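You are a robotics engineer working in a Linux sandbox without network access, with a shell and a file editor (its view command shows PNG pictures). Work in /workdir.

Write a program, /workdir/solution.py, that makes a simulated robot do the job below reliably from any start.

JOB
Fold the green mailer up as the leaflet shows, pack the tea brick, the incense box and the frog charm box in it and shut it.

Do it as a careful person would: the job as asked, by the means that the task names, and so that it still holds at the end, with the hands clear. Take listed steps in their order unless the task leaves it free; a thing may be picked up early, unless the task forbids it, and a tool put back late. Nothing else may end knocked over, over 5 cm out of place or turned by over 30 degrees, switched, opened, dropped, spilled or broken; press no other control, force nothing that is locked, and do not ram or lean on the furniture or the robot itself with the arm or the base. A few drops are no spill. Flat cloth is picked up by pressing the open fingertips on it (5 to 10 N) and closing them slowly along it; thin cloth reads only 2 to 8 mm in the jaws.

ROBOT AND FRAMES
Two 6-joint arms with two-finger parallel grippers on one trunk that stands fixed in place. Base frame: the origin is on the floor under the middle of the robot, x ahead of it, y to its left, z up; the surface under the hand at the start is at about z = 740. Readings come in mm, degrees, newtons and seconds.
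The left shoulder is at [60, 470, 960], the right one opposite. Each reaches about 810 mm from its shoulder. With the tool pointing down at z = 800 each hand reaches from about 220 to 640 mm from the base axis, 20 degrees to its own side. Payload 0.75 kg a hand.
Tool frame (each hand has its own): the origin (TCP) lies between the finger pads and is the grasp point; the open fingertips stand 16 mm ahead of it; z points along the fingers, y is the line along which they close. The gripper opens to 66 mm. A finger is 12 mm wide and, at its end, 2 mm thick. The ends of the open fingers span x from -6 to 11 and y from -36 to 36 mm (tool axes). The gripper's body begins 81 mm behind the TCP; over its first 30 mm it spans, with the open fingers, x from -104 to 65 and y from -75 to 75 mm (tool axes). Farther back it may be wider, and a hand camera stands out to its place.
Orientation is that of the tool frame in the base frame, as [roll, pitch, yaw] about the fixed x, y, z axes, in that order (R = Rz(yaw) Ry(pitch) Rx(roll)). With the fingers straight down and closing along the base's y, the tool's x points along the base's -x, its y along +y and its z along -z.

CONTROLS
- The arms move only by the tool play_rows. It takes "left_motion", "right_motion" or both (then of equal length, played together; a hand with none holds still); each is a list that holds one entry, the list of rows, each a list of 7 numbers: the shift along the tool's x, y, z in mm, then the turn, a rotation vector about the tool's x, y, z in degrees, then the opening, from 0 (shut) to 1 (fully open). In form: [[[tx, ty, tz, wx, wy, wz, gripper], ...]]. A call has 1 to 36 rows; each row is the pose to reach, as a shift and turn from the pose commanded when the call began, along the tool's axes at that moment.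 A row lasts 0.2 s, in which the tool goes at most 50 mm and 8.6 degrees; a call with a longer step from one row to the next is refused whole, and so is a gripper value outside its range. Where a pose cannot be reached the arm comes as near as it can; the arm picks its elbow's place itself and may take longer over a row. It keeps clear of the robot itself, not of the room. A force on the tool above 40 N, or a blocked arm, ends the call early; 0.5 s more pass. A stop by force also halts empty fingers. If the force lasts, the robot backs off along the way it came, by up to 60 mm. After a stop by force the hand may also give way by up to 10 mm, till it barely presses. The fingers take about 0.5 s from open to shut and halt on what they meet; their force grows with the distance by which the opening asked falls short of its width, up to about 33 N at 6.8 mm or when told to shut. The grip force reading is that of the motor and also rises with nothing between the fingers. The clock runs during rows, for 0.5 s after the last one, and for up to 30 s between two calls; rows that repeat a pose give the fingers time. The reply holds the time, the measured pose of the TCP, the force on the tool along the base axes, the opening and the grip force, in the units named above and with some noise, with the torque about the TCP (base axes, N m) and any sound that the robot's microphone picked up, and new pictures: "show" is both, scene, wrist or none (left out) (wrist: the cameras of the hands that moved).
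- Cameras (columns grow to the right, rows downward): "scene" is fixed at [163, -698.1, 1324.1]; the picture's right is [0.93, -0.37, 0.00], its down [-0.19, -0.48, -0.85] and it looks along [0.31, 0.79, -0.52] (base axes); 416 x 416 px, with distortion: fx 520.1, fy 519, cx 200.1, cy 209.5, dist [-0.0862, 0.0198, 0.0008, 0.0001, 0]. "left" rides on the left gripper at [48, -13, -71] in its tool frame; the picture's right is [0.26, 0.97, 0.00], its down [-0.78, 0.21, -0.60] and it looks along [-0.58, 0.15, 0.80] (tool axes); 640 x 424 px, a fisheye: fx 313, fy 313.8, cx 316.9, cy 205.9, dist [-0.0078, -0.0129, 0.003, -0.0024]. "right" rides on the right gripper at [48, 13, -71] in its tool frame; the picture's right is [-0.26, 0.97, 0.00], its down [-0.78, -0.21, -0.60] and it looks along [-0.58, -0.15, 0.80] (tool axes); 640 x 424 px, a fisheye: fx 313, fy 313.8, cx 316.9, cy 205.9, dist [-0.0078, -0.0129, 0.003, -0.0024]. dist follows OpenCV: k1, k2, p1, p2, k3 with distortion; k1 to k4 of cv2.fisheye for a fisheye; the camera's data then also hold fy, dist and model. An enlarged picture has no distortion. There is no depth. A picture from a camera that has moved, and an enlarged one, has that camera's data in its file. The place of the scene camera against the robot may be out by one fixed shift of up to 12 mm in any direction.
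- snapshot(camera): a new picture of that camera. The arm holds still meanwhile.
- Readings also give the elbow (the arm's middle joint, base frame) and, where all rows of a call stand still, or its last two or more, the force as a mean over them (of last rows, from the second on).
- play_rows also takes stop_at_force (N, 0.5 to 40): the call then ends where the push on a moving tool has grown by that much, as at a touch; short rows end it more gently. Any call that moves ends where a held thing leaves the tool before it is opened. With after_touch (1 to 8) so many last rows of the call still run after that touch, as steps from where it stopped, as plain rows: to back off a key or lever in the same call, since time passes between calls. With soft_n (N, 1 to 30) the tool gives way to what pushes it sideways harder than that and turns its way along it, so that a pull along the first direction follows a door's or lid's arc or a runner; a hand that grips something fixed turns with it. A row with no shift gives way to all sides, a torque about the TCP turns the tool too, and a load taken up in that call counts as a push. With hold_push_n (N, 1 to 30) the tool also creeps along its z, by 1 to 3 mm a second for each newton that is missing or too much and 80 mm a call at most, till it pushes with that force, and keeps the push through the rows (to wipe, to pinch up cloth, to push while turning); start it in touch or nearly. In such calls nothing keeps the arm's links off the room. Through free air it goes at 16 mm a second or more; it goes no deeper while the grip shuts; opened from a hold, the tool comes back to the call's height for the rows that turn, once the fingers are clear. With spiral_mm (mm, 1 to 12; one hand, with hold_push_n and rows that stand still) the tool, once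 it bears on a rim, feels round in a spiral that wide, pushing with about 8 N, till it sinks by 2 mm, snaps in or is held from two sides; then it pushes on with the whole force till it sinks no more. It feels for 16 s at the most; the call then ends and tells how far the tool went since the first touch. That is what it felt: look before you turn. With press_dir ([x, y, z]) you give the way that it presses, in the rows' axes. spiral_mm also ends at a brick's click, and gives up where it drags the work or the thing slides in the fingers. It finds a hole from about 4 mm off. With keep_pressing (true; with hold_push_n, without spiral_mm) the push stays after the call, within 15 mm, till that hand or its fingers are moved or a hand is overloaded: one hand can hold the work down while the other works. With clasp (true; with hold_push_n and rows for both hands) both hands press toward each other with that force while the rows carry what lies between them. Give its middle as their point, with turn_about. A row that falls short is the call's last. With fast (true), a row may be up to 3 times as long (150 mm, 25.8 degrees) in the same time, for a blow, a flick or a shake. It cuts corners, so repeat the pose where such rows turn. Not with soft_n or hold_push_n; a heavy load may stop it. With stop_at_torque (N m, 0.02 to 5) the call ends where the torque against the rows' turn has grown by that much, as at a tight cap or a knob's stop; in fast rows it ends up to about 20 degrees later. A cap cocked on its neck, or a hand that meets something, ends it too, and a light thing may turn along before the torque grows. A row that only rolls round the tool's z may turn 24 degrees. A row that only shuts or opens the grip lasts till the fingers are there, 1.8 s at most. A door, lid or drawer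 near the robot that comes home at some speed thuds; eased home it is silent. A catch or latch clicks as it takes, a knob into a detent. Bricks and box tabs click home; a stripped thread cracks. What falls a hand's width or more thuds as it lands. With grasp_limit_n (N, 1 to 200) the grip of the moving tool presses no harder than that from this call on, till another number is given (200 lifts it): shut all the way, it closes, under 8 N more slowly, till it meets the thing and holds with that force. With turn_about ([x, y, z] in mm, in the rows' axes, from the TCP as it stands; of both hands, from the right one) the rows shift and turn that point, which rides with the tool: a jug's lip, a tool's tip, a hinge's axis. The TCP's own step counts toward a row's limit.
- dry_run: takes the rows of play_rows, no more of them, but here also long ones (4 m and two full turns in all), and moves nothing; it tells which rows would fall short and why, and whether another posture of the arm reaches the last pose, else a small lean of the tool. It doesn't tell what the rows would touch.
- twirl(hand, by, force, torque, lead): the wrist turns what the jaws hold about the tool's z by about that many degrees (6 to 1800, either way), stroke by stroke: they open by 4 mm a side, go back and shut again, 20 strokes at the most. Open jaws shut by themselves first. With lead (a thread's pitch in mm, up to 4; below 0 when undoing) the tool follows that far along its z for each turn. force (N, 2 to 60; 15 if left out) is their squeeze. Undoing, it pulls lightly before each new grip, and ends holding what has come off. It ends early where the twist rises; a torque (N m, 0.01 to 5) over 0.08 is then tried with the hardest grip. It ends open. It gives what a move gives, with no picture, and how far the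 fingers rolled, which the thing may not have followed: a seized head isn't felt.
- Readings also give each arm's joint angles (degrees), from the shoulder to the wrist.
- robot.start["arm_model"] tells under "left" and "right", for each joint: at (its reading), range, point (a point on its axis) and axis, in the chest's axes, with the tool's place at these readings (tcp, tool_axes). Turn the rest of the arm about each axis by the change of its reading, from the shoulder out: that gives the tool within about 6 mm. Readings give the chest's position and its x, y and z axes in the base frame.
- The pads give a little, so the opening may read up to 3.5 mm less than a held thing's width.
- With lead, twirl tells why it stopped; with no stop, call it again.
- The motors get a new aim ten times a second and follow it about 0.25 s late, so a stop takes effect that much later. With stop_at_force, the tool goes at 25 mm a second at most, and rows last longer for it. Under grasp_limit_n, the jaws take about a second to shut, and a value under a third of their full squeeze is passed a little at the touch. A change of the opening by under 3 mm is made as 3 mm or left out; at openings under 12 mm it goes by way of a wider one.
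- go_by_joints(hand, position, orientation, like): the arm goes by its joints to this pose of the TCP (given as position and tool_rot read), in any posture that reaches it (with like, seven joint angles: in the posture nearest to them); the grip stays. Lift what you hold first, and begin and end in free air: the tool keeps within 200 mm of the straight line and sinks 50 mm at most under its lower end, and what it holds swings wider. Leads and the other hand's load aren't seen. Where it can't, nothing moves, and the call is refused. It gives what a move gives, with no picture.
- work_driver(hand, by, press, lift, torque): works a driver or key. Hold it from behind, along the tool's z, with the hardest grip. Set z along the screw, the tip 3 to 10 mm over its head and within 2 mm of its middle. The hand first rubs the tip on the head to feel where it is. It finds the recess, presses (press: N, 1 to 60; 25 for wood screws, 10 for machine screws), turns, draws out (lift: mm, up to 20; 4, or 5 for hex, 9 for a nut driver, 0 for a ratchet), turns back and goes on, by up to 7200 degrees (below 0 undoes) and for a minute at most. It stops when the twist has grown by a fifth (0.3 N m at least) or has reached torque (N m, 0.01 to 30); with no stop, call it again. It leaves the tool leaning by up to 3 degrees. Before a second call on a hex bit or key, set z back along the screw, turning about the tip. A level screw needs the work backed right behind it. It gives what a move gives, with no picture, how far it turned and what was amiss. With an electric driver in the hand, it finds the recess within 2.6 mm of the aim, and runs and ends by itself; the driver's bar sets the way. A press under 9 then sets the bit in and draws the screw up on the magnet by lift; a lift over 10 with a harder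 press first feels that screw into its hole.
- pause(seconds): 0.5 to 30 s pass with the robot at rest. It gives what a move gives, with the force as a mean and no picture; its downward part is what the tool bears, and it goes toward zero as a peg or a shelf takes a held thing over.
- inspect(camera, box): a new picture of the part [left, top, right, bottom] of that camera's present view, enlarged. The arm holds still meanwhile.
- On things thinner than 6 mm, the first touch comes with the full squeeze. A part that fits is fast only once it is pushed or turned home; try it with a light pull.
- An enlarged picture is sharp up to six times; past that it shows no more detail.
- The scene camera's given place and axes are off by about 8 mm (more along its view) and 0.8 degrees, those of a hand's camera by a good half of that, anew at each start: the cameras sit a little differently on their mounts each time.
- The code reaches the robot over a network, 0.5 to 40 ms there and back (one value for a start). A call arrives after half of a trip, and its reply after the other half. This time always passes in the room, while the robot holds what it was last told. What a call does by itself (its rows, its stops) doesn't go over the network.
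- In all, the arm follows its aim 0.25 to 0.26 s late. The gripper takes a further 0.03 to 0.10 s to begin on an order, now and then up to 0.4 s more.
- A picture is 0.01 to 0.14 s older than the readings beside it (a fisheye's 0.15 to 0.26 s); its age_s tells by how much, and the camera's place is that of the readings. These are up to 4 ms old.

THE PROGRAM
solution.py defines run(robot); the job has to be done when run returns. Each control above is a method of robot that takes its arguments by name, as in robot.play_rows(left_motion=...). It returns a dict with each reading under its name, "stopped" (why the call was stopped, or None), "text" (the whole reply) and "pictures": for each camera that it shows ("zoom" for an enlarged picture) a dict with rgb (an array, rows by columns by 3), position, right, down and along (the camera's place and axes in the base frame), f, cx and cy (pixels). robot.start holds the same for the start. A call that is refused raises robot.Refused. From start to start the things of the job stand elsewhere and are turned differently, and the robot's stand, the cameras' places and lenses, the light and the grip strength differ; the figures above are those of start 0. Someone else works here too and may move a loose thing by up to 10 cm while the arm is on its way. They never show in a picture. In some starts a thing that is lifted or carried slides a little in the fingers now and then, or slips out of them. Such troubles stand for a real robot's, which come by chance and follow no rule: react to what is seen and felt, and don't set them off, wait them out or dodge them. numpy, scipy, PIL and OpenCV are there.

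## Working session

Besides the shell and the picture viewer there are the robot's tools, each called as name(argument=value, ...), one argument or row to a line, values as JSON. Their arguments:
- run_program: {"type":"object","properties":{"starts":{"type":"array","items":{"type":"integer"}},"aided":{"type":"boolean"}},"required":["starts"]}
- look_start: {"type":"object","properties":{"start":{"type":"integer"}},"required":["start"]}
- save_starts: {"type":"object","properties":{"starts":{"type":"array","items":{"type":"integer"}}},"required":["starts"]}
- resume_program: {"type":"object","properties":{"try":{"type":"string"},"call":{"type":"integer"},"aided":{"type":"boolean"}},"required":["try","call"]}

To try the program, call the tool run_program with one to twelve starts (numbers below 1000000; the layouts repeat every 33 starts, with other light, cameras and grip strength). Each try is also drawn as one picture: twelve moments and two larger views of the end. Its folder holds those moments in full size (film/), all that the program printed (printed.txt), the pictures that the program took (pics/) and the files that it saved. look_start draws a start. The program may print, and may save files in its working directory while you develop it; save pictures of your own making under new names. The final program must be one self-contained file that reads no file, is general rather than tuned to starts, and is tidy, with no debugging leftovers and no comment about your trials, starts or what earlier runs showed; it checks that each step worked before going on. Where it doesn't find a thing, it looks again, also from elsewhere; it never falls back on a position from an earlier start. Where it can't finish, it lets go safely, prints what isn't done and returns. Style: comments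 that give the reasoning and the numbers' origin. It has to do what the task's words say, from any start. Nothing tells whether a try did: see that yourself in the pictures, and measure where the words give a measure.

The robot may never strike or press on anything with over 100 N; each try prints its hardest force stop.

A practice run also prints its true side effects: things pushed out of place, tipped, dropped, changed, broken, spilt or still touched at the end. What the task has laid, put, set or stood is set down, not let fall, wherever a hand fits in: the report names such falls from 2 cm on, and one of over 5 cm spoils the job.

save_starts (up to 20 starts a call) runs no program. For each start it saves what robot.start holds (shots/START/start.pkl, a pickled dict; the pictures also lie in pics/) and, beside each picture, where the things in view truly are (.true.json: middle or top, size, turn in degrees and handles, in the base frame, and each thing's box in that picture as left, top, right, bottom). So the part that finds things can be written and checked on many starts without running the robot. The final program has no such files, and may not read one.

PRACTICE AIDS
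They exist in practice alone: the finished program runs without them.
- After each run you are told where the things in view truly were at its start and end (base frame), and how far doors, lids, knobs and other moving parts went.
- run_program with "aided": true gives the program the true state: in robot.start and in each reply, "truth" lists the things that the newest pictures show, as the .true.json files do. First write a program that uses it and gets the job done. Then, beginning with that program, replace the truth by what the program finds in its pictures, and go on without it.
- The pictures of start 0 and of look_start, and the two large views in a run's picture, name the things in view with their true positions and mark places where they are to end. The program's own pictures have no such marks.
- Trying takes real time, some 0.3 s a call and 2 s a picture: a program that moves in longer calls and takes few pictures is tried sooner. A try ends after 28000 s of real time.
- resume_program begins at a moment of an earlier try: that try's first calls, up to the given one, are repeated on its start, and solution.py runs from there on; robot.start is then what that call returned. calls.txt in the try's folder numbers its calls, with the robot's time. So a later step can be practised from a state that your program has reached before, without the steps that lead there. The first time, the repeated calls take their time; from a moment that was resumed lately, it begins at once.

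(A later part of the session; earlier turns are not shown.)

```bash
cd /workdir/src; ST="088_start25@382 088_start19@377 088_start5@471 088_start21@536" ./mk.sh t3.py; cat a_math.py b_arm.py c_card.py
```

```text
import contextlib
import itertools
import re

import cv2
import numpy as np
from scipy.optimize import least_squares
from scipy.spatial import KDTree
from scipy.spatial.transform import Rotation

# Units are mm, degrees and newtons throughout.
X, Y, UP = np.eye(3)
NONE = np.zeros(3)
TABLE, TABLE_EDGE = 740.0, 250  # the height of its top, and an x beyond which there is sure to be table


class Trouble(Exception):
    """A step did not work; the text says what is amiss."""


def vec(*numbers):
    return np.array(numbers, float)


def sin(angle):
    return np.sin(np.radians(angle))


def cos(angle):
    return np.cos(np.radians(angle))


def atan2(y, x):
    return np.degrees(np.arctan2(y, x))


def wrap(angle):
    return (angle + 180) % 360 - 180


def norm(v):
    return float(np.linalg.norm(v))


def turn(vector):
    return Rotation.from_rotvec(np.radians(vector)).as_matrix()


def turn_of(matrix):
    return np.degrees(Rotation.from_matrix(matrix).as_rotvec())


def ry(angle):
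    c, s = cos(angle), sin(angle)
    return np.array([[c, 0, s], [0, 1, 0], [-s, 0, c]])


def rz(angle):
    c, s = cos(angle), sin(angle)
    return np.array([[c, -s, 0], [s, c, 0], [0, 0, 1]])


def upright(yaw, lean_x=0, lean_y=0):
    """A tool that points down with its camera looking toward `yaw` (it closes across that way),
    then leant so that the wrist goes toward +x and +y by the given angles."""
    return turn([-lean_y, lean_x, 0]) @ rz(yaw) @ ry(180)


def steps(first, last, most):
    """Values after `first` up to `last`, at most `most` apart."""
    return np.linspace(first, last, int(np.ceil(abs(last - first) / most - 1e-9)) + 1)[1:]


# ---------------------------------------------------------------------------------------------------------------
# Arms and hands

# The hand in its tool frame, measured in the cameras' pictures. A finger tapers: for each z, its least and
# greatest x and its thickness. The blocks are the finger rail, the motor, the two cameras and the wrist.
TIP = vec(3.5, 0, 16)
FINGER = np.array([(-72, -23, 24, 31), (-62, -23, 24, 31), (-50, -31, 32, 27), (-41, -27, 28, 26), (-29, -22, 21, 23),
                   (-14, -14.5, 16, 16.5), (4, -6, 11, 8), (10, -2.5, 8, 4.5), (16, .5, 6.5, 1.5)])
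BLOCKS = np.array([[(-30, -79, -98), (30, 79, -72)], [(-42, -36, -135), (35, 36, -72)],
                   [(35, -24, -92), (63, 24, -70)], [(-118, -23, -130), (-75, 23, -97)],
                   [(-85, -20, -136), (-40, 20, -110)], [(-30, -30, -230), (30, 30, -135)]], float)
# The trunk's deck overhangs the near edge of the table: how far it juts out, and its lower and upper side.
DECK = (175, 815, 855)


def block_points(low, high, spacing=12):
    axes = [np.linspace(a, b, int((b - a) / spacing) + 2) for a, b in zip(low, high)]
    points = np.stack(np.meshgrid(*axes, indexing='ij'), -1).reshape(-1, 3)
    return points[((points == low) | (points == high)).any(1)]


BODY_POINTS = np.vstack([block_points(*block) for block in BLOCKS])
FINGER_POINTS = np.array([(x, y, z) for z, a, b, t in FINGER for x in np.linspace(a, b, 4) for y in (0, t / 2, t)])


def hand_points(tcp, axes, grip):
    finger = FINGER_POINTS + 33 * grip * Y
    return np.vstack([finger, finger * [1, -1, 1], BODY_POINTS]) @ axes.T + tcp


def hand_distance(tcp, axes, grip, points):
    """How near the given points come to a hand; 0 where one is inside it, and 50 at most."""
    local = (points - tcp) @ axes
    local = local[(np.abs(local + (28, 0, 107)) < (140, 130, 173)).all(1)]
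    if not len(local):
        return 50.0
    outside = np.maximum(np.abs(local - BLOCKS.mean(1)[:, None]) - np.diff(BLOCKS, axis=1) / 2, 0)
    body = np.sqrt(np.einsum('bpk,bpk->bp', outside, outside).min())
    x, y, z = local[:, 0], np.abs(local[:, 1]) - 33 * grip, local[:, 2]
    low, high, thick = (np.interp(z, FINGER[:, 0], FINGER[:, k]) for k in (1, 2, 3))
    gaps = np.c_[.9 * np.maximum(low - x, x - high), np.maximum(-y, .9 * (y - thick)), np.maximum(z - 16, -72 - z)]
    return min(body, np.linalg.norm(np.maximum(gaps, 0), axis=1).min(), 50.0)


def deck_distance(points):
    front, low, high = DECK
    above = np.maximum(points[:, 2] - high, low - points[:, 2])
    return np.hypot(np.maximum(points[:, 0] - front, 0), np.maximum(above, 0)).min()


def leaflet_distance(points):
    """The leaflet leans back by 30 degrees behind the work, so the hands keep on this side of such a plane."""
    return ((580 - points[:, 0]) * cos(30) + (points[:, 2] - TABLE) * sin(30)).min()


def clutter_distance(points):
    """Other people's things stand at the table's two ends, up to 130 mm high."""
    return np.maximum(330 - np.abs(points[:, 1]), points[:, 2] - TABLE - 130).min()


class Arm:
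    """One arm: its kinematics, its calibration and what it was last told."""

    REAL = [0, 1, 3, 4, 5, 6]  # the third of the seven joints listed is fixed

    def __init__(self, start, name):
        model = start['arm_model'][name]
        points = np.array(model['point'])[self.REAL]
        self.name, self.sign = name, 1 if name == 'left' else -1
        self.limits = np.array(model['range'])[self.REAL]
        self.shoulder = points[1] + np.round(start['chest position'])
        upper = points[2] - points[1]
        self.upper, self.fore = norm(upper), norm(points[4] - points[2])
        self.reach = norm(model['tcp'] - points[4])
        self.kink = atan2(norm(upper[:2]), upper[2]) - model['at'][1]
        # What the readings are off by: six joint zeros, the arm's foot, the camera's place and its turn.
        self.errors = np.zeros(15)
        self.read(start)
        self.goal, self.sent = self.q.copy(), self.q.copy()
        self.grip, self.push = self.gap / 66, NONE
        self.load = None  # the item that it carries

    def chain(self, q):
        """TCP, tool axes, and a point and the axis of each joint."""
        waist = rz(-self.sign * q[0])
        forearm = waist @ ry(q[1] + q[2])
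        rolled = forearm @ rz(-self.sign * q[3])
        tool = rolled @ ry(q[4]) @ rz(-self.sign * q[5])
        elbow = self.shoulder + self.upper * waist @ vec(sin(q[1] + self.kink), 0, cos(q[1] + self.kink))
        wrist = elbow + self.fore * forearm[:, 2]
        points = np.array([self.shoulder, self.shoulder, elbow, wrist, wrist, wrist])
        axes = np.array([-self.sign * UP, waist[:, 1], waist[:, 1], -self.sign * forearm[:, 2], rolled[:, 1],
                         -self.sign * tool[:, 2]])
        return wrist + self.reach * tool[:, 2], tool, points, axes

    def jacobian(self, q):
        tcp, _, points, axes = self.chain(q)
        return np.vstack([np.radians(np.cross(axes, tcp - points).T), axes.T])

    def read(self, reply):
        """Take the readings over. The pose is given more finely than the joints, so it refines them."""
        if self.name + '_position' not in reply:
            return
        q = np.array(reply[self.name + '_joint angles'])[self.REAL]
        tcp, tool = self.chain(q)[:2]
        seen = Rotation.from_euler('xyz', reply[self.name + '_tool_rot'], degrees=True).as_matrix()
        miss = np.r_[reply[self.name + '_position'] - tcp, turn_of(seen @ tool.T)]
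        weight = vec(10, 10, 10, 20, 20, 20)
        system = np.vstack([self.jacobian(q) * weight[:, None], 30 * np.eye(6)])
        self.q = q + np.linalg.lstsq(system, np.r_[miss * weight, np.zeros(6)], rcond=None)[0]
        self.gap = reply[self.name + '_finger_gap']
        self.force = np.array(reply[self.name + '_wrist_force'])

    def pose(self, q, errors=None):
        """Where the TCP and its axes truly are when the joints read q."""
        errors = self.errors if errors is None else errors
        tcp, tool = self.chain(q + errors[:6])[:2]
        return tcp + errors[6:9], tool

    def postures(self, tcp, tool):
        """The joint readings that give this true pose: none, or the wrist bent either way."""
        to_wrist = tcp - self.errors[6:9] - self.reach * tool[:, 2] - self.shoulder
        span, bearing = norm(to_wrist), atan2(to_wrist[1], to_wrist[0])
        if span > self.upper + self.fore - 2 or span < 100:
            return []
        slope = atan2(norm(to_wrist[:2]), to_wrist[2])
        upper = slope - np.degrees(np.arccos((self.upper ** 2 + span ** 2 - self.fore ** 2) / (2 * self.upper * span)))
        fore = slope + np.degrees(np.arccos((self.fore ** 2 + span ** 2 - self.upper ** 2) / (2 * self.fore * span)))
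        rest = (rz(bearing) @ ry(fore)).T @ tool
        roll, bend = atan2(rest[1, 2], rest[0, 2]), atan2(norm(rest[:2, 2]), rest[2, 2])
        spin = atan2(rest[2, 1], -rest[2, 0])
        found = [vec(-self.sign * bearing, upper - self.kink, fore - upper + self.kink, -self.sign * wrap(roll + half),
                     way * bend, -self.sign * wrap(spin + half)) - self.errors[:6] for half, way in ((0, 1), (180, -1))]
        return [q for q in found if self.margin(q) > 1]

    def margin(self, q):
        return min((q - self.limits[:, 0]).min(), (self.limits[:, 1] - q).min())

    def ease(self, q):
        """Degrees to spare before a joint's stop, or the stretched elbow or wrist, where control gets poor."""
        return min(self.margin(q) + 15, abs(q[4]), q[2] - self.kink)

    def command(self, q, heading):
        """The joints to ask for so that the soft arm is at q and exerts self.push, its joints going the ways `heading`.

        Sag, friction band and stiffness (N m per degree) are fitted to the gap between commands and readings.
        """
        tcp, _, points, axes = self.chain(q)
        at_wrist, at_tcp = (-(np.cross(p - points, UP) * axes).sum(1) for p in (points[4], tcp))
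        sag = vec(0, -1.22 * at_wrist[1] / 400, -.33 * at_wrist[2] / 250, -.0023 * at_tcp[3], -.001 * at_tcp[4], 0)
        band = vec(.18, 1.05 * at_wrist[1] / 400, .4 * at_wrist[2] / 250, .15, .25, .15)
        torque = np.cross(axes, tcp - points) @ self.push / 1000
        # Under load the friction is less sure, so a lead that would take from the push is left out.
        heading = np.where(heading * torque < -.3, 0, heading)
        return q + sag + band * heading + torque / vec(2.6, 3.8, 6.2, 1.1, 2.2, .5)

    def camera(self, picture, q, errors=None):
        """A picture of the hand's camera, with the camera put where it truly was."""
        errors = self.errors if errors is None else errors
        (read_at, read_axes), (at, axes) = self.chain(q)[:2], self.pose(q, errors)
        change = axes @ turn(errors[12:]) @ read_axes.T
        place = at + axes @ (read_axes.T @ (picture['position'] - read_at) + errors[9:12])
        return dict(picture, position=place, **{k: change @ picture[k] for k in ('right', 'down', 'along')})


# ---------------------------------------------------------------------------------------------------------------
# The mailer
#
# Its frame has the origin on the table under the middle of the base, x toward the lid and y to the left. The
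# die-cut was measured in enlarged pictures of the flat blank. The card is 3 mm thick and hinges about its middle.

CARD = 3.0
WALL, LID, TUCK, TUCK_END = 50.5, 117.6, 215.0, 277.7  # creases and end along x
EAR, WING, SIDE, TOP, INNER, INNER_END = 84.9, 77.1, 88.3, 155.2, 162.1, 228.1  # and along y
SIDE_CREASES = [('side', 1), ('top', 1), ('inner', 1)]
# Where the mailer is worked on (x, y, yaw): aslant while it is flat and long, then square before the robot.
SLANT_PLACES, SQUARE_PLACE = [(350, -8, 45), (350, 8, -45)], (396, 0, 0)
BASE_POINTS = [(6, -40), (6, -20), (0, -40), (0, -20), (0, -55)]
FAR_RIM = (10, -85, 70)


def both(half):
    return half + [(x, -y) for x, y in half[::-1]]


def mirrored(outline, x=1, y=1):
    return [(a * x, b * y) for a, b in outline][::x * y]


def die_cut():
    """For each panel: the one it hangs on, the way from that to it, its crease's distance that way, its outline."""
    ear = [(116, EAR), (114.6, 106.7), (99.8, 132.1), (58, 132.1), (54.1, 128.2), (53.8, EAR)]
    wing = [(210.2, WING), (189.2, 135.8), (162, 135.8), (138.9, 115.7), (126.6, 99.5), (121.3, 85.1), (120.3, WING)]
    panels = {
        'base': (None, X, 0, both([(WALL, SIDE), (-WALL, SIDE)])),
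        'front': ('base', -X, WALL, both([(-WALL, 86), (-117.8, 86), (-117.8, 10.8), (-110, 7.7), (-107, 2)])),
        'back': ('base', X, WALL, both([(LID, 86), (WALL, 86)])),
        'lid': ('back', X, LID, both([(TUCK, 78.1), (LID, 78.1)])),
        'tuck': ('lid', X, TUCK, both([(TUCK_END, 51.1), (274.6, 61.4), (266.3, 69.6), (255.8, 72.8), (TUCK, 72.8)]))}
    for s in (1, -1):
        panels['front ear', s] = ('front', s * Y, EAR, mirrored(ear, -1, s))
        panels['back ear', s] = ('back', s * Y, EAR, mirrored(ear, 1, s))
        panels['wing', s] = ('lid', s * Y, WING, mirrored(wing, 1, s))
        panels['side', s] = ('base', s * Y, SIDE, mirrored([(52, SIDE), (52, TOP), (-52, TOP), (-52, SIDE)], 1, s))
        panels['top', s] = (('side', s), s * Y, TOP, mirrored([(48, TOP), (48, INNER), (-48, INNER), (-48, TOP)], 1, s))
        panels['inner', s] = (('top', s), s * Y, INNER, mirrored(
            [(48, INNER), (45, INNER_END), (9, INNER_END), (8, 231.2), (-8, 231.2), (-9, INNER_END), (-45, INNER_END),
             (-48, INNER)], 1, s))
    return {name: (parent, way, crease, np.c_[outline, np.full(len(outline), CARD / 2)])
            for name, (parent, way, crease, outline) in panels.items()}


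def fill(outline, spacing=7):
    """Points over a flat panel and along its edges."""
    low, high = outline.min(0), outline.max(0)
    contour = outline[:, :2].astype(np.float32)
    inside = [(x, y, CARD / 2) for x in np.arange(low[0], high[0], spacing) for y in np.arange(low[1], high[1], spacing)
              if cv2.pointPolygonTest(contour, (x, y), False) > 0]
    edges = [np.linspace(a, b, int(norm(b - a) / spacing) + 2) for a, b in zip(outline, np.roll(outline, -1, 0))]
    return np.vstack([np.reshape(inside, (-1, 3))] + edges)


PANELS = die_cut()
PANEL_POINTS = {name: fill(panel[3]) for name, panel in PANELS.items()}


def folded(folds, axes=np.eye(3), shift=NONE):
    """For each panel the turn and shift that take it from the flat blank to its place."""
    placed = {None: (axes, shift)}
    for name, (parent, way, crease, _) in PANELS.items():
        axes, shift = placed[parent]
        hinge, fold = way * crease + UP * CARD / 2, turn(np.cross(way, UP) * folds.get(name, 0))
        placed[name] = axes @ fold, shift + axes @ (hinge - fold @ hinge)
    return placed


def set_after(angle):
    """Where a crease comes to rest after being bent this far: it keeps a good half, beyond the first 10 degrees."""
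    return .57 * max(angle - 10, 0)


class Flap:
    """Creases that are bent together, and the point of a panel's cut edge by which they are worked."""

    def __init__(self, creases, panel, edge):
        self.creases, self.panel, self.edge = creases, panel, edge
        self.way = PANELS[panel][1]

    def along(self, angle):
        """The way from the crease to the edge, when the flap is bent by `angle`."""
        return self.way * cos(angle) + UP * sin(angle)

    def tool(self, stance, lean):
        """A hand that leans the flap's way. The stance tells how far it looks, and leans, to the left of that."""
        look, aside = stance
        return turn(np.cross(UP, self.way) * lean) @ rz(atan2(self.way[1], self.way[0])) @ upright(look, 0, aside)


class Mailer:
    """Where the mailer lies and how far each crease is folded."""

    def __init__(self, x, y, yaw, folds=()):
        self.x, self.y, self.yaw = x, y, yaw
        self.folds = {**dict.fromkeys(PANELS, 0.0), **dict(folds)}

    @property
    def origin(self):
        return vec(self.x, self.y, TABLE)

    def changed(self, changes):
        """A copy with other values for 'x', 'y', 'yaw' or folds."""
        place = [changes.get(k, getattr(self, k)) for k in ('x', 'y', 'yaw')]
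        return Mailer(*place, {name: changes.get(name, fold) for name, fold in self.folds.items()})

    def value(self, key):
        return self.folds[key] if key in self.folds else getattr(self, key)

    def placements(self):
        return folded(self.folds, rz(self.yaw), self.origin)

    def cloud(self, without=()):
        placed = self.placements()
        return np.vstack([points @ placed[name][0].T + placed[name][1] for name, points in PANEL_POINTS.items()
                          if name not in without] + [np.zeros((0, 3))])


ASIDE = (0, 12, -12, 24, -24)
STANCES = list(itertools.product((90, -90), ASIDE))  # in which the jaws close across a flap's edge
FRONT_FLAP = Flap(['front'], 'front', (-117.8, 45))
TUCK_FLAP = Flap(['tuck'], 'tuck', (TUCK_END, 20))
INNER_FLAP = Flap(SIDE_CREASES[1:], ('inner', 1), (22, INNER_END))


class Item:
    """One of the three small boxes. Its yaw is that of its long side; the jaws close across that."""

    def __init__(self, name, length, width, height):
        self.name, self.size = name, vec(length, width, height)
        self.at, self.yaw = None, 0.  # the middle of its underside, in the base frame

    def cloud(self):
        half = self.size * (.5, .5, 0)
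        return block_points(-half, self.size - half, 8) @ rz(self.yaw).T + self.at
088_start25@382 382
088_start19@377 377
088_start5@471 471
088_start21@536 536
```

```bash
cd /workdir/src; cat d_see.py f_job.py k_look.py
```

```text
# ---------------------------------------------------------------------------------------------------------------
# Seeing the mailer

def project(picture, points):
    """Pixels of points given in the base frame."""
    offset = np.atleast_2d(points) - picture['position']
    x, y, z = (offset @ picture[k] for k in ('right', 'down', 'along'))
    k = picture.get('dist')
    if picture.get('model') == 'fisheye':
        radius = np.hypot(x, y) + 1e-9
        angle = np.arctan2(radius, z)
        inner = np.minimum(angle, 1.3) ** 2  # the lens's polynomial means nothing outside the picture
        scale = angle * (1 + inner * (k[0] + inner * (k[1] + inner * (k[2] + inner * k[3])))) / radius
        u, v = x * scale, y * scale
    else:
        u, v = x / np.maximum(z, 1), y / np.maximum(z, 1)
        if k is not None:
            square = np.minimum(u * u + v * v, 1)
            scale = 1 + square * (k[0] + square * k[1])
            u, v = u * scale, v * scale
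    return np.c_[picture['f'] * u + picture['cx'], picture.get('fy', picture['f']) * v + picture['cy']]


def developed(picture):
    """The picture with two more layers: how green and how bright each pixel is."""
    rgb = cv2.GaussianBlur(picture['rgb'].astype(np.float32), (0, 0), .7) + 6
    return dict(picture, green=2 * rgb[..., 1] / (rgb[..., 0] + rgb[..., 2]) - 1, bright=rgb.mean(2))


def sample(layer, pixels, outside=-1.):
    pixels = pixels.astype(np.float32)
    rows = pixels.reshape(-1, 1, 2) if pixels.ndim == 2 else pixels
    found = cv2.remap(layer, rows[..., 0], rows[..., 1], cv2.INTER_LINEAR, borderValue=outside)
    return found.reshape(pixels.shape[:-1])


def shifted(picture, change):
    spin = turn(change[3:])
    return dict(picture, position=picture['position'] + change[:3],
                **{k: spin @ picture[k] for k in ('right', 'down', 'along')})


def search_blank(pictures, cell=4):
    """The flat blank's rough place: the best match of its shape with the green seen on the table."""
    x, y = np.meshgrid(np.arange(-200, 960, cell), np.arange(-640, 640, cell), indexing='ij')
    ground = np.stack([x, y, np.full(x.shape, TABLE + CARD)], -1).reshape(-1, 3)
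    votes = np.zeros(x.shape, np.float32)
    for picture in pictures:
        pixels = project(picture, ground).reshape(*x.shape, 2)
        green, bright = sample(picture['green'], pixels), sample(picture['bright'], pixels)
        votes += np.where(green > .25, 1, np.where(bright > 90, -1, 0))  # the dark arms tell nothing
    votes = np.clip(votes / 2, -1, 1)
    half, best = 320 // cell, (-1e9,)
    for yaw in range(-180, 180, 3):
        shape = np.zeros((2 * half + 1,) * 2, np.float32)
        for panel in PANELS.values():
            cv2.fillPoly(shape, [np.int32((panel[3] @ rz(yaw).T)[:, 1::-1] / cell + half + .5)], 1)
        shape = 2 * shape - cv2.dilate(shape, np.ones((13, 13)))
        _, score, _, (column, row) = cv2.minMaxLoc(cv2.matchTemplate(votes, shape, cv2.TM_CCORR) / np.abs(shape).sum())
        best = max(best, (score, x[row + half, 0], y[0, column + half], yaw))
    return Mailer(*map(float, best[1:])), best[0]


def edge_samples(outline, spacing=3):
    """Points along a panel's edges, and the edges' directions."""
    found = []
    for a, b in zip(outline, np.roll(outline, -1, 0)):
        length = norm(b - a)
        if length > 6:
            along = (b - a) / length
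            found += [(a + s * along, along) for s in np.linspace(2, length - 2, int(length / spacing))]
    return np.array(found)


PANEL_EDGES = {name: edge_samples(panel[3]) for name, panel in PANELS.items()}


def skyline(picture, mailer):
    """Where the model's green meets the background: panels, points on the flat blank, pixels, outward normals."""
    mask = np.zeros(picture['green'].shape, np.float32)
    names, flat, pixels, normals = [], [], [], []
    placed = mailer.placements()
    for name in PANELS:
        axes, shift = placed[name]
        face = UP * CARD / 2 * np.sign((picture['position'] - shift) @ axes[:, 2] - CARD / 2)
        points, along = PANEL_EDGES[name][:, 0] + face, PANEL_EDGES[name][:, 1]
        at, ahead, outside = (project(picture, (points + step) @ axes.T + shift)
                              for step in (0, along, np.cross(along, UP)))
        cv2.fillPoly(mask, [np.int32(at * 8)], 1, shift=3)
        normal = (ahead - at)[:, ::-1] * [1, -1]
        normal *= (np.sign(((outside - at) * normal).sum(1)) / (np.linalg.norm(normal, axis=1) + 1e-9))[:, None]
        names += [list(PANELS).index(name)] * len(at)
        flat.append(points), pixels.append(at), normals.append(normal)
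    flat, pixels, normals = map(np.vstack, (flat, pixels, normals))
    across = sample(mask, pixels[:, None] + normals[:, None] * vec(-4, 2.5, 5, 8)[:, None])
    keep = (across[:, 0] > .5) & (np.abs(across[:, 1:]).max(1) < .1)
    return np.array(names)[keep], flat[keep], pixels[keep], normals[keep]


def match_skyline(picture, mailer, span):
    """Pairs points of the model's skyline with the nearest step from green to table within `span` pixels."""
    names, flat, pixels, normals = skyline(picture, mailer)
    is_green = picture['green'] > .25
    if not len(names) or is_green.sum() < 200:
        return names[:0], flat[:0], pixels[:0], normals[:0]
    level, light = np.median(picture['green'][is_green]), np.median(picture['bright'][is_green])
    walk = np.arange(-span - 3, span + 3.1, .5)
    line = pixels[:, None] + normals[:, None] * walk[:, None]
    green, bright = sample(picture['green'], line) / level, sample(picture['bright'], line) / light
    # Half the card's greenness marks the edge; 3 pixels on it must be neither green nor the dark of a hand.
    step = ((green[:, 6:-7] > .5) & (green[:, 7:-6] <= .5) & (green[:, :-13] > .7) & (green[:, 13:] < .3)
            & (bright[:, 13:] > .8))
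    nearest = np.where(step, np.abs(walk[6:-7]), 1e9).argmin(1)
    rows = np.arange(len(names))
    before, after = green[rows, nearest + 6], green[rows, nearest + 7]
    found = pixels + normals * (walk[nearest + 6] + .5 * (before - .5) / np.maximum(before - after, 1e-6))[:, None]
    keep = step.any(1)
    return names[keep], flat[keep], found[keep], normals[keep]


def edge_misses(picture, mailer, matches):
    names, flat, found, normals = matches
    placed = mailer.placements()
    axes, shift = (np.array([placed[name][k] for name in PANELS])[names] for k in (0, 1))
    return ((project(picture, np.einsum('nij,nj->ni', axes, flat) + shift) - found) * normals).sum(1)


def robust_fit(misses, first, span):
    return least_squares(misses, first, loss='soft_l1' if span > 8 else 'cauchy', f_scale=max(.7, span / 6))


def fit_camera(picture, mailer, spans):
    """The picture with its camera moved so that the model lies on the blank, or None if it won't."""
    change = np.zeros(6)
    for span in spans:
        matches = match_skyline(shifted(picture, change), mailer, span)
        if len(matches[0]) < 80:
            return None
        fit = robust_fit(lambda c: np.r_[edge_misses(shifted(picture, c), mailer, matches), c[:3] / 30, c[3:] / 8],
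                         change, span)
        change = fit.x
    return shifted(picture, change) if np.median(np.abs(fit.fun)) < .4 else None


def fit_arms(views, mailer):
    """Finds the arms' errors and the blank's place from views (arm, joints, picture); returns the place and how
    many views of the worse arm agree with it."""
    arms = list({arm.name: arm for arm, _, _ in views}.values())
    # How large each error may be: the wrist sags most, and the foot is tied loosely since only the gap between
    # the two arms matters.
    spread = np.tile([.5, .5, .5, 1.5, 3, .5, 8, 3, 2, 3, 3, 3, .5, .5, .5], len(arms))
    for spans in ((40, 25, 15, 8, 5, 3), (20, 10, 5, 3, 3)):
        fitted = [(arm, q, picture, fit_camera(arm.camera(picture, q), mailer, spans)) for arm, q, picture in views]
        fitted = [view for view in fitted if view[3]]

        def misses(values):
            errors = dict(zip(arms, values[3:].reshape(-1, 15)))
            spin, origin = rz(values[2] - mailer.yaw), vec(*values[:2], TABLE)
            found = []
            for arm, q, picture, seen in fitted:
                camera = arm.camera(picture, q, errors[arm])
                found += [camera['position'] - origin - spin @ (seen['position'] - mailer.origin),
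                          120 * sum(np.cross(spin @ seen[k], camera[k]) for k in ('right', 'down', 'along'))]
            return np.r_[np.ravel(found), values[3:] / spread]

        first = np.r_[mailer.x, mailer.y, mailer.yaw, np.ravel([arm.errors for arm in arms])]
        fit = least_squares(misses, first, loss='soft_l1')
        for arm, errors in zip(arms, fit.x[3:].reshape(-1, 15)):
            arm.errors = errors
        mailer = Mailer(*fit.x[:3])
    agree = np.abs(fit.fun[:6 * len(fitted)]).reshape(-1, 6).max(1) < 4
    return mailer, min(sum(ok and view[0] is arm for ok, view in zip(agree, fitted)) for arm in arms)


# ---------------------------------------------------------------------------------------------------------------
# The job

class Job(Hands):
    # Joints from which a hand sees the blank. They differ as much as they can, so that the views tell the
    # errors of the arm's joints apart from those of the camera's mount.
    SURVEY = [(45, 5, 100, 0, 65, -20), (69, 39, 59, -36, 85, -112), (39, 54, 42, 9, 90, -144), (26, 30, 98, 51, 77, -43),
              (28, 1, 142, 70, 54, -42), (38, 21, 128, 149, 30, 75), (74, 45, 58, -13, 85, 76), (60, 5, 95, 0, 75, 40)]
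    # From here a hand sees the whole mailer past its open fingers, and is out of the other's way.
    WATCH = (14, 5, 120, 66, 67, 18)
    # From these it sees its own half of the table.
    SEARCH = [(42, -26, 120, -4, 51, 129), (30, 17, 74, 6, 101, 11), (23, 20, 47, 34, 90, 120)]

    def survey(self):
        """Looks at the flat blank from many postures, which places it and calibrates both arms against it."""
        for arm in self.arms.values():
            self.anchor(arm)
        self.park(self.arms[-1])
        for _ in range(3):
            views = []
            for arm in self.arms.values():
                for q in self.SURVEY + [self.SEARCH[0], self.WATCH]:
                    self.swing(arm, vec(*q), 1)
                    views.append(self.photo(arm))
                self.park(arm)
            mailer, _ = search_blank([arm.camera(picture, q) for arm, q, picture in views])
            mailer, agreeing = fit_arms(views, mailer)
            if agreeing >= 6:
                self.mailer = mailer
                return views
        raise Trouble('the flat mailer was not found')


    # -- Looking

    def locate(self):
        """The free hands step back and look where the mailer is and how it is folded."""
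        free = [arm for arm in self.arms.values() if not (arm.push.any() or arm.load)]
        for arm in free:
            self.stand_back(arm)
        if self.stirred:
            self.see_mailer([self.photo(arm) for arm in free])
            self.stirred = False

    def find_items(self):
        for arm in self.arms.values():
            self.swing(arm, vec(*self.SEARCH[0]), 1)
            self.see_items(self.photo(arm))
            self.stand_back(arm)


    def look_inside(self, item):
        """A hand looks down into the mailer."""
        arm = self.arms[1]
        self.hands_off()
        self.face(1)
        self.approach(arm, [Pose((-20, 0, 125), upright(180, -self.LEAN), 1)])
        self.look_at(item, arm)
        self.stand_back(arm)
```

```bash
cd /workdir/src; cat e_move.py j_plan.py
```

```text
# ---------------------------------------------------------------------------------------------------------------
# Moving the hands

class Pose:
    """A hand's pose in the mailer's frame: the point midway between the fingertips, the tool's axes, the opening
    (0 to 1) and the force that the hand is to exert."""

    def __init__(self, at, axes, grip=0., push=NONE):
        self.at, self.axes, self.grip, self.push = np.array(at, float), axes, grip, np.array(push, float)

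    def moved(self, step=NONE, **changes):
        return Pose(**{**vars(self), 'at': self.at + step, **changes})

    def turned(self, point, vector):
        spin = turn(vector)
        return Pose(point + spin @ (self.at - point), spin @ self.axes, self.grip, self.push)


def finger_at(point, axes, toward, grip=1., push=NONE):
    """The pose that puts the end of one finger's pad at `point`: the finger that the other lies `toward` from."""
    return Pose(point + axes[:, 1] * np.sign(axes[:, 1] @ toward) * 33 * grip, axes, grip, push)


class Hands:
    """Moves the two hands. Poses are written for the left hand and side; face(-1) mirrors them for the right."""

    PARK = vec(5, -25, 125, 0, 75, 0)  # joints: folded up high over the arm's own side
    PACE = vec(2.2, 2.2, 1.6, .9, 1, .8) / 6  # rows per degree of each joint: about 25 mm a row at the hand

    def __init__(self, robot):
        self.robot = robot
        self.arms = {1: Arm(robot.start, 'left'), -1: Arm(robot.start, 'right')}
        self.mailer, self.things, self.locked = None, {}, set()  # locked: the sides whose tabs have clicked
        self.station = None  # where the mailer is to lie for the step at hand
        self.stirred = True  # whether a hand has moved since the last look
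        self.items = [Item('tea brick', 75, 46, 17), Item('incense box', 70, 36, 16), Item('frog charm box', 48, 44, 17)]
        self.face(1)

    def face(self, side):
        self.side, self.mirror = side, np.diag([1., side, 1.])
        self.own, self.other = self.arms[side], self.arms[-side]

    def call(self, control, **arguments):
        reply = getattr(self.robot, control)(**arguments)
        for arm in self.arms.values():
            arm.read(reply)
        if re.search('heard:.*click', reply['text']):
            self.locked.add(self.side)
        self.stirred |= control != 'snapshot'
        return reply

    def photo(self, arm):
        picture = developed(self.call('snapshot', camera=arm.name)['pictures'][arm.name])
        return arm, arm.q.copy(), picture

    @property
    def frame(self):
        return rz(self.mailer.yaw) @ self.mirror

    def to_base(self, pose):
        axes = self.frame @ pose.axes @ self.mirror
        return self.mailer.origin + self.frame @ pose.at - axes @ TIP, axes

    def pose_of(self, arm, q):
        tcp, axes = arm.pose(q)
        return Pose(self.frame.T @ (tcp + axes @ TIP - self.mailer.origin), self.frame.T @ axes @ self.mirror,
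                    arm.grip, self.frame.T @ arm.push)

    def where(self, arm):
        return self.pose_of(arm, arm.q)

    def aim(self, arm):
        return self.pose_of(arm, arm.goal)

    def by_joints(self, arm, q):
        tcp, axes = arm.chain(q)[:2]
        self.call('go_by_joints', hand=arm.name, position=tcp.tolist(), like=np.insert(q, 2, 0).tolist(),
                  orientation=Rotation.from_matrix(axes).as_euler('xyz', degrees=True).tolist())
        arm.sent = q

    def anchor(self, arm, q=None):
        """Rows count from the pose last commanded, which is unknown at first and after a stop. A move by joints
        makes it known: to the command q, or else to where the arm stands."""
        if q is None:
            arm.goal, arm.push = arm.q.copy(), NONE
        try:
            self.by_joints(arm, arm.command(arm.q, 0) if q is None else q)
        except self.robot.Refused:
            arm.sent = arm.command(arm.q, 0)

    def track(self, arm, poses, speed=15, spin=5, q=None):
        """Rows (joints, opening, force) along straight lines through the poses, from the arm's goal or from q."""
        last, q = (self.aim(arm), arm.goal) if q is None else (poses[0], q)
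        rows = []
        for pose in poses:
            change = turn_of(last.axes.T @ pose.axes)
            for k in steps(0, 1, 1 / max(1, norm(pose.at - last.at) / speed, norm(change) / spin)):
                between = Pose(last.at + k * (pose.at - last.at), last.axes @ turn(k * change))
                nearby = [p for p in arm.postures(*self.to_base(between)) if np.abs(p - q).max() < 45]
                if not nearby:
                    raise Trouble(f'the {arm.name} hand cannot reach {between.at.round()}')
                q = nearby[0]
                rows.append((q, last.grip + k * (pose.grip - last.grip),
                             self.frame @ (last.push + k * (pose.push - last.push))))
            last = pose
        return rows

    def play(self, tracks, slips=True, **options):
        """Plays rows for one or both arms ({arm: rows}), after checking that the hands miss each other."""
        count = max(map(len, tracks.values())) + 3  # the last rows let the arms settle
        tracks = {arm: rows + rows[-1:] * (count - len(rows)) for arm, rows in tracks.items()}
        for k in range(count - 3):
            states = [tracks[arm][k] if arm in tracks else (arm.goal, arm.grip) for arm in self.arms.values()]
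            left, right = [(*arm.pose(state[0]), state[1]) for arm, state in zip(self.arms.values(), states)]
            if hand_distance(*left, hand_points(*right)) < 3:
                raise Trouble('the hands would meet')
        commands = {}
        for arm, rows in tracks.items():
            commands[arm], since, heading, still = [(arm.sent, arm.grip)], arm.goal.copy(), np.zeros(6), 0
            for q, grip, arm.push in rows:
                # Friction opposes the way that each joint goes. At rest it fades, and a lead kept up against it
                # would turn into some 10 N on whatever the hand touches.
                still = still + 1 if np.allclose(q, arm.goal, atol=1e-3) else 0
                went = np.abs(q - since) > .05
                heading[went], since[went], arm.goal = np.sign(q - since)[went], q[went], q
                heading *= still < 2
                commands[arm].append((arm.command(q, heading), grip))
        # A row may go 50 mm and 8.6 degrees; longer ones are split, for both arms alike.
        rows = {arm: [] for arm in tracks}
        for k in range(count):
            ends = [(*arm.chain(c[k][0])[:2], *arm.chain(c[k + 1][0])[:2]) for arm, c in commands.items()]
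            parts = max(1, *(max(norm(b - a) / 45, norm(turn_of(m.T @ n)) / 8) for a, m, b, n in ends))
            for arm, c in commands.items():
                rows[arm] += [(c[k][0] + s * (c[k + 1][0] - c[k][0]), c[k + 1][1]) for s in steps(0, 1, 1 / parts)]
        first, count = 0, len(rows[arm])
        while first < count:
            motions = {}
            for arm in rows:
                start, axes = arm.chain(arm.sent)[:2]
                motion = []
                for arm.sent, arm.grip in rows[arm][first:first + 36]:
                    tcp, tool = arm.chain(arm.sent)[:2]
                    motion.append(np.r_[axes.T @ (tcp - start), turn_of(axes.T @ tool), np.clip(arm.grip, 0, 1)].tolist())
                motions[arm.name + '_motion'] = [motion]
            try:
                reply = self.call('play_rows', **motions, **options)
            except self.robot.Refused as refusal:
                reply = {'stopped': str(refusal), 'text': ''}
            slipped = re.search(r'row (\d+).*held thing left', reply['text'])
            first += int(slipped[1]) if slipped else 36
            if slipped and slips:
                # Card that gives way between the fingers counts as a lost grasp, which slackens both arms.
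                first = min(first, count - 1)
                for arm in sorted(self.arms.values(), key=lambda arm: arm in rows):
                    self.anchor(arm, rows[arm][first - 1][0] if arm in rows else arm.sent)
            elif reply['stopped'] or 'short' in reply['text']:
                for arm in self.arms.values():
                    self.anchor(arm)
                    arm.grip = 0 if arm.load else arm.gap / 66
                raise Trouble(f'a move was cut short: {reply["stopped"] or "out of reach"}')

    def go(self, arm, *poses, speed=15, spin=5, **options):
        self.play({arm: self.track(arm, poses, speed, spin)}, **options)

    def go_both(self, own, other, speed=15, spin=5):
        self.play({arm: self.track(arm, poses, speed, spin) for arm, poses in ((self.own, own), (self.other, other))})

    def obstacles(self, arm, without=()):
        """Points on all that the arm has to miss: the mailer, the other things and the other arm."""
        other = self.arms[-arm.sign]
        elbow, wrist = other.chain(other.goal)[2][2:4]
        clouds = [hand_points(*other.pose(other.goal), other.grip), *self.things.values()]
        clouds += [np.linspace(elbow, wrist, 15) + 30 * way for way in (X, -X, UP, -UP)]
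        return np.vstack(clouds + ([self.mailer.cloud(without)] if self.mailer else []))

    def room(self, arm, q, grip, cloud):
        """The hand's distance from the nearest obstacle, from the table and from what surrounds the work."""
        tcp, axes = arm.pose(q)
        points = hand_points(tcp, axes, grip)
        return min(hand_distance(tcp, axes, grip, cloud), deck_distance(points) - 8, points[:, 2].min() - TABLE,
                   leaflet_distance(points) + 15, clutter_distance(points) + 15)

    def route(self, arm, goal, grips):
        """Joints, a row apart, that lead to the goal through free air. Two trees of ways are grown from the two ends
        toward random postures till they meet; then corners are cut. Only near a tight end may the way be tight."""
        cloud, ends, dice = self.obstacles(arm), (arm.goal, goal), np.random.default_rng(0)
        rooms = [self.room(arm, end, grip, cloud) for end, grip in zip(ends, grips)]

        def rows_apart(a, b):
            return np.abs((b - a) * self.PACE).max(-1)

        def leg(a, b):
            """The part of the straight way that is free, and whether that is all of it."""
            way = [a + k * (b - a) for k in steps(0, 1, 1 / max(rows_apart(a, b), 1))]
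            for k, q in enumerate(way):
                spans = [rows_apart(q, end) for end in ends]
                need = min(25, *(room - .3 * min(abs(room), 25) + 2.5 * max(span - 1, 0) for room, span in zip(rooms, spans)))
                grip = grips[np.argmin(spans)] if min(spans) < 3 else max(grips)
                if arm.margin(q) < 1 or q[2] - arm.kink < 15 or self.room(arm, q, grip, cloud) < need:
                    return way[:k], False
            return way, True

        def grow(tree, target):
            way = tree[np.argmin(rows_apart(np.array([way[-1] for way in tree]), target))]
            more, whole = leg(way[-1], target)
            tree += [way + more[:k + 1] for k in range(len(more))]
            return way + more, whole

        trees = [[[end]] for end in ends]
        for k in range(600):
            near = (ends[k % 2], self.PARK)[k % 6 > 3]
            first, _ = grow(trees[k % 2], near + dice.normal(size=6) * (k > 1) * dice.uniform(1, 12) / self.PACE)
            second, met = grow(trees[1 - k % 2], first[-1])
            if met:
                rest, way = (first + second[-2::-1])[::1 - 2 * (k % 2)], [arm.goal]
                while len(rest) > 1:
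                    cuts = ((n, *leg(rest[0], rest[n])) for n in range(len(rest) - 1, 1, -2))
                    n, more, _ = next((cut for cut in cuts if cut[2]), (1, rest[1:2], True))
                    way, rest = way + more, rest[n:]
                return way[1:]
        raise Trouble(f'no free way for the {arm.name} hand')

    def swing(self, arm, q, grip):
        """Goes to the joints q through free air."""
        if np.allclose(arm.goal, q) and arm.grip == grip:
            return
        way, jump = self.route(arm, q, (arm.grip, grip)), False
        grips = np.interp(range(len(way)), (min(2, len(way) / 2 - 2), max(len(way) - 4, len(way) / 2 - 1)), (arm.grip, grip))
        # Rows cannot take the wrist through its stretched posture, so those parts are done by joints.
        for stretched, part in itertools.groupby(zip(way, grips, [NONE] * len(way)), key=lambda row: abs(row[0][4]) < 15):
            part = list(part)
            if jump:
                self.by_joints(arm, part[0][0])
                arm.goal = part[0][0]
            if not stretched:
                self.play({arm: part})
            jump = stretched

    def rehearse(self, arm, poses):
        """The best posture for a stroke: degrees to spare along it, and its rows."""
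        best = (0, None)
        for q in arm.postures(*self.to_base(poses[0])):
            try:
                rows = self.track(arm, poses, 25, 10, q)
            except Trouble:
                continue
            best = max(best, (min(arm.ease(row[0]) for row in rows), rows), key=lambda option: option[0])
        return best

    def approach(self, arm, poses):
        """Goes to the first of the poses, in the posture that suits the whole stroke."""
        ease, rows = self.rehearse(arm, poses)
        if ease < 15:
            raise Trouble(f'the {arm.name} hand cannot make its stroke')
        self.swing(arm, rows[0][0], poses[0].grip)

    def park(self, arm):
        self.swing(arm, self.PARK, arm.grip)

    def sweep(self, arm, poses):
        """Points on all that the hand passes through in a stroke."""
        rows = self.rehearse(arm, poses)[1]
        if not rows:
            raise Trouble(f'the {arm.name} hand cannot make its stroke')
        points = np.vstack([hand_points(*arm.pose(q), grip) for q, grip, _ in rows])
        return points[np.unique(np.floor(points / 11), axis=0, return_index=True)[1]]

    def free_poses(self, arm, points, hand, card):
        """Poses of the shut hand on any of the points, the best first: easy, upright, and well clear of the clouds
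        of the other hand (the robot itself refuses to come within some 20 mm) and of the card."""
        options = []
        for yaw, lean, way in itertools.product(range(0, 360, 30), (0, 12, 24, 34, 42), range(0, 360, 30)):
            axes = upright(yaw, lean * cos(way), lean * sin(way))
            for rank, point in enumerate(points if lean or not way else []):
                pose = Pose(vec(*point, CARD)[:3], axes)
                at = self.to_base(pose)
                ease = max(map(arm.ease, arm.postures(*at)), default=0)
                body = BODY_POINTS @ at[1].T + at[0]
                if min(ease, deck_distance(body), leaflet_distance(body) + 20, body[:, 2].min() - TABLE) < 22:
                    continue
                room = min(hand_distance(*at, 0, card), 16)
                room = min(room, hand_distance(*at, 0, hand) - 14) if room > 1 else 0
                if room > 1 and hand_distance(*at, 0, hand) > 19:
                    options.append((room + .2 * min(ease, 40) - .1 * lean - 2 * rank, pose))
        return [pose for _, pose in sorted(options, key=lambda option: -option[0])]

    # -- The steps in their order

    def recover(self):
        """After a step has gone wrong: whatever is carried is set down, and both hands back off."""
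        for arm in self.arms.values():
            try:
                if arm.load and arm.gap > 20:
                    self.put_back(arm)
                arm.load = None
                if not np.allclose(arm.goal, self.WATCH, atol=3):
                    self.let_go(arm)
            except Trouble:
                self.anchor(arm)
        self.hands_off()

    def put_back(self, arm):
        """Lowers the item that the arm carries to the table, or to the mailer's floor if it is over that."""
        pose = self.aim(arm)
        if abs(pose.at[0]) < 100 and 45 < abs(pose.at[1]) < 150:
            pose = pose.moved(Y * (170 * np.sign(pose.at[1]) - pose.at[1]))
        self.go(arm, pose, pose.moved((CARD + 5 - pose.at[2]) * UP), speed=6)
        self.release(arm, 5)

    def achieve(self, what, *stages, tries=3, look=None):
        """Works through the stages (action, test), looking after each action which is the last whose test holds.
        An action is told how often it has been tried."""
        tried = [0] * len(stages)
        while True:
            (look or self.locate)()
            stage = max((k + 1 for k, (_, test) in enumerate(stages) if test()), default=0)
            self.report_stage(what, stage, tried)
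            if stage == len(stages):
                return
            if tried[stage] == tries:
                raise Trouble(what)
            try:
                if not look:
                    self.keep_in_place(1 if tried[stage] else 2.2)
                stages[stage][0](tried[stage])
            except Trouble as trouble:
                self.report_trouble(trouble)
                self.recover()
                if look:
                    self.locate()
                    self.find_items()
            tried[stage] += 1

    def bent_by(self, angle, *creases):
        return lambda: self.fold(*creases) >= angle

    def place_blank(self, x, y, yaw):
        side, self.station = self.side, None
        try:
            self.achieve('sliding the mailer into place',
                         (lambda _: self.slide(x, y, yaw), lambda: self.astray(x, y, yaw) < 1), tries=5)
        except Trouble:
            if self.astray(x, y, yaw) > 4:
                raise
        finally:
            self.station = x, y, yaw
            self.face(side)

    def astray(self, x, y, yaw):
        return max(norm(self.mailer.origin - (x, y, TABLE)) / 8, abs(wrap(self.mailer.yaw - yaw)) / 3)

    def keep_in_place(self, limit):
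        """The strokes leave the arms little to spare, so a mailer that has strayed is brought back."""
        if self.station and self.astray(*self.station) > limit:
            self.place_blank(*self.station)

    def make_room(self):
        """The blank is laid aslant, so that both its ends are in reach, and what lies in the way is set aside. If there
        is no place for that yet, there is one once the blank has moved."""
        def bother(slant):
            needed = self.needed_room(slant)
            return abs(wrap(slant[2] - self.mailer.yaw)) / 25 + sum(
                1 if self.free_places(item, needed) else 4 for item in self.items if self.is_in_the_way(item, needed))
        slant = min(SLANT_PLACES, key=bother)
        for _ in range(2):
            needed = self.needed_room(slant)
            for item in self.items:
                self.achieve(f'setting the {item.name} aside', (lambda _: self.set_aside(item, needed), lambda: not (
                    self.is_in_the_way(item, needed) and self.free_places(item, needed))), look=lambda: None)
            if self.astray(*slant) < 1:
                break
            self.place_blank(*slant)
            self.find_items()
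        self.station = slant

    def raise_walls(self):
        """A crease keeps only half of its bend, so each wall is bent nearly flat onto the base."""
        near = -1 if self.mailer.yaw > 0 else 1
        self.face(near)
        self.achieve('lifting the front wall', (lambda n: self.scoop(FRONT_FLAP, 50, [(22, 35)], 12 + 1.5 * n),
                                                self.bent_by(12, 'front')), tries=6)
        self.mark('front1')
        self.face(-near)
        on_lid, on_side = [(160, -10), (150, -10), (140, -10), (140, -45), (126, -10)], [(0, -145), (0, -152)]
        self.achieve('raising the back wall',
                     (lambda n: self.scoop(TUCK_FLAP, 50, on_lid, 10 + 3 * n), self.bent_by(12, 'tuck')),
                     (lambda _: self.lift_by(TUCK_FLAP, 'back', 0, 120, [on_lid, on_side], -12), self.bent_by(40, 'back')),
                     (lambda _: self.raise_back(), self.bent_by(74, 'back')), tries=4)
        self.mark('back')
        self.place_blank(*SQUARE_PLACE)
        self.mark('square')
        self.achieve('raising the front wall', (lambda _: self.raise_front(), self.bent_by(74, 'front')))

    def fold_ears(self):
        for side, wall in itertools.product((1, -1), ('back', 'front')):
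            self.face(side)
            self.achieve('folding the ears in', (lambda _: self.fold_ear(wall, 170), self.bent_by(78, (wall + ' ear', 1))))
        self.mark('ears')

    def make_sides(self):
        self.achieve('standing the back wall up', (lambda n: self.stand_back_wall((-1, 1)[n % 2]), self.bent_by(81, 'back')))
        for side in (1, -1):
            self.face(side)
            self.achieve('raising the side walls and rolling them in',
                         (lambda n: self.scoop(INNER_FLAP, 66, [(12, 10), (6, 0), (6, -20), (0, -20)], 10 + 2 * n),
                          self.bent_by(15, *SIDE_CREASES[1:])),
                         (lambda _: self.lift_by(Flap(SIDE_CREASES[1:], ('inner', 1), (-10, INNER_END)), ('side', 1), 7, 70,
                                                 [BASE_POINTS] * 2, 0), self.bent_by(18, ('side', 1))),
                         (lambda _: self.roll_side(), lambda: self.side in self.locked and self.fold(*SIDE_CREASES) > 255))
            self.mark(f'side{side}')
        self.hands_off()

    def is_inside(self, item):
        return np.abs(self.local(item)[0][:2] / (WALL, EAR)).max() < 1

    def pack(self):
        """The two long boxes go to the ends of the floor, and the small one between them or else on top of them."""
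        self.locate()
        self.find_items()
        faces = []
        for item, side, y in zip(self.items, (1, -1), (18, -23)):
            self.achieve(f'packing the {item.name}', (lambda _: self.put_in(item, y, 0), lambda: self.is_inside(item)), look=lambda: None)
            self.face(-side)
            with contextlib.suppress(Trouble):
                self.achieve('making room', (lambda _: self.push_aside(item), lambda: self.local(item)[0][1] - item.size[1] / 2 < -64),
                             tries=2, look=lambda: None)
            self.face(1)
            faces.append(self.local(item)[0][1] - side * item.size[1] / 2)
        item = self.items[2]
        height = 8 if faces[0] - faces[1] > item.size[1] + 5 else 17
        self.achieve(f'packing the {item.name}', (lambda _: self.put_in(item, np.mean(faces), height), lambda: self.is_inside(item)),
                     look=lambda: None)
        self.hands_off()

    def close_lid(self):
        self.face(1)
        self.achieve('folding the tuck flap', (lambda n: self.fold_tuck(112 + 8 * n), self.bent_by(45, 'tuck')))
        self.mark('tuck')
        for side in (1, -1):
            self.face(side)
            self.achieve('folding the wings', (lambda n: self.fold_wing(171 + n), self.bent_by(86, ('wing', 1))))
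        self.mark('wings')
        self.face(1)
        self.achieve('shutting the lid', (lambda _: self.shut(), self.bent_by(85, 'lid')))
```

resume_program(
  try="088_start25",
  call=382,
  aided=true,
)

```text
start 25: the program ran to its end; ended at 1159 s after 36 calls; force stops 1, the hardest at 41 N; side effects: none; picture: runs/089_start25/film.png
truly, at the start (base frame, mm): green mailer middle [298.0, 32.0, 741.0], turned -69.0 degrees; tea brick middle [406.0, 322.0, 748.0], turned -40.0 degrees; green mailer inside top [302.0, 33.0, 743.0], turned -69.0 degrees; incense box middle [542.0, -233.0, 748.0], turned 124.0 degrees; frog charm box middle [325.0, -260.0, 748.0], turned 68.0 degrees; green mailer right wall top middle [355.0, -116.0, 741.0], turned to -0.0 degrees (shut 90.0, open 0.0); green mailer right inner wall middle [368.0, -150.0, 741.0], turned to -0.0 degrees (shut 90.0, open 0.0); green mailer right outer wall middle [342.0, -82.0, 741.0], turned to -0.0 degrees (shut 90.0, open 0.0); green mailer right front ear middle [260.0, -98.0, 741.0], turned to -0.0 degrees (shut 90.0, open 0.0); green mailer right back ear middle [414.0, -38.0, 741.0], turned to 0.0 degrees (shut 90.0, open 0.0); green mailer left outer wall middle [254.0, 145.0, 741.0], turned to -0.0 degrees (shut 90.0, open 0.0); green mailer left front ear middle [182.0, 102.0, 741.0], turned to -0.0 degrees (shut 90.0, open 0.0); green mailer front wall middle [220.0, 1.0, 741.0], turned to 0.0 degrees (shut 90.0, open 0.0); green mailer left wall top middle [240.0, 180.0, 741.0], turned to -0.0 degrees (shut 90.0, open 0.0); green mailer left back ear middle [336.0, 161.0, 741.0], turned to 0.0 degrees (shut 90.0, open 0.0); green mailer back wall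 middle [376.0, 62.0, 741.0], turned to -0.0 degrees (shut 90.0, open 0.0)
truly, at the end (base frame, mm): green mailer middle [399.0, -8.0, 741.0], turned -93.0 degrees; tea brick middle [287.0, 328.0, 748.0], turned -90.0 degrees; green mailer inside top [403.0, -8.0, 743.0], turned -93.0 degrees; incense box middle [542.0, -233.0, 748.0], turned 124.0 degrees; frog charm box middle [481.0, -310.0, 748.0], turned -1.0 degrees; green mailer left inner wall middle [405.0, 109.0, 830.0], turned to 31.5 degrees (shut 90.0, open 0.0); green mailer right lid wing middle [460.0, -112.0, 856.0], turned to 1.4 degrees (shut 90.0, open 0.0); green mailer left wall top middle [405.0, 123.0, 797.0], turned to 33.8 degrees (shut 90.0, open 0.0); green mailer left lid wing middle [470.0, 91.0, 856.0], turned to 0.1 degrees (shut 90.0, open 0.0); green mailer right inner wall middle [390.0, -202.0, 742.0], turned to 0.1 degrees (shut 90.0, open 0.0); green mailer left outer wall middle [404.0, 102.0, 768.0], turned to 51.1 degrees (shut 90.0, open 0.0); green mailer right front ear middle [365.0, -90.0, 775.0], turned to 93.1 degrees (shut 90.0, open 0.0); green mailer tuck flap middle [473.0, -11.0, 935.0], turned to 5.4 degrees (shut 90.0, open 0.0); green mailer left front ear middle [373.0, 78.0, 775.0], turned to 91.9 degrees (shut 90.0, open 0.0); green mailer right wall top middle [392.0, -166.0, 742.0], turned to -0.1 degrees (shut 90.0, open 0.0); green mailer right back ear middle [428.0, -94.0, 776.0], turned to 89.7 degrees (shut 90.0, open 0.0)
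truly, parts that move: green mailer right wall top turns from 90 (shut) to 0 (open) degrees: -0 at the start, -0.2 to 0.7 on the way, -0.1 at the end; green mailer right inner wall turns from 90 (shut) to 0 (open) degrees: -0 at the start, -0 to 0.2 on the way, 0.1 at the end; green mailer right outer wall turns from 90 (shut) to 0 (open) degrees: -0 at the start, -0 to 0.5 on the way, 0 at the end; green mailer right front ear turns from 90 (shut) to 0 (open) degrees: -0 at the start, -29.2 to 172 on the way, 93.1 at the end; green mailer right back ear turns from 90 (shut) to 0 (open) degrees: 0 at the start, -28.9 to 168.9 on the way, 89.7 at the end; green mailer left outer wall turns from 90 (shut) to 0 (open) degrees: -0 at the start, -0 to 91.1 on the way, 51.1 at the end; green mailer left front ear turns from 90 (shut) to 0 (open) degrees: -0 at the start, -29.2 to 172 on the way, 91.9 at the end; green mailer front wall turns from 90 (shut) to 0 (open) degrees: 0 at the start, 0 to 149.5 on the way, 86.7 at the end
FAIL 407 Trouble('a move was cut short: stopped in row 7 (left hand): the force on the tool passed its limit at 41 N (the readings are from after the stop); the commanded pose is now the measured one')
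```

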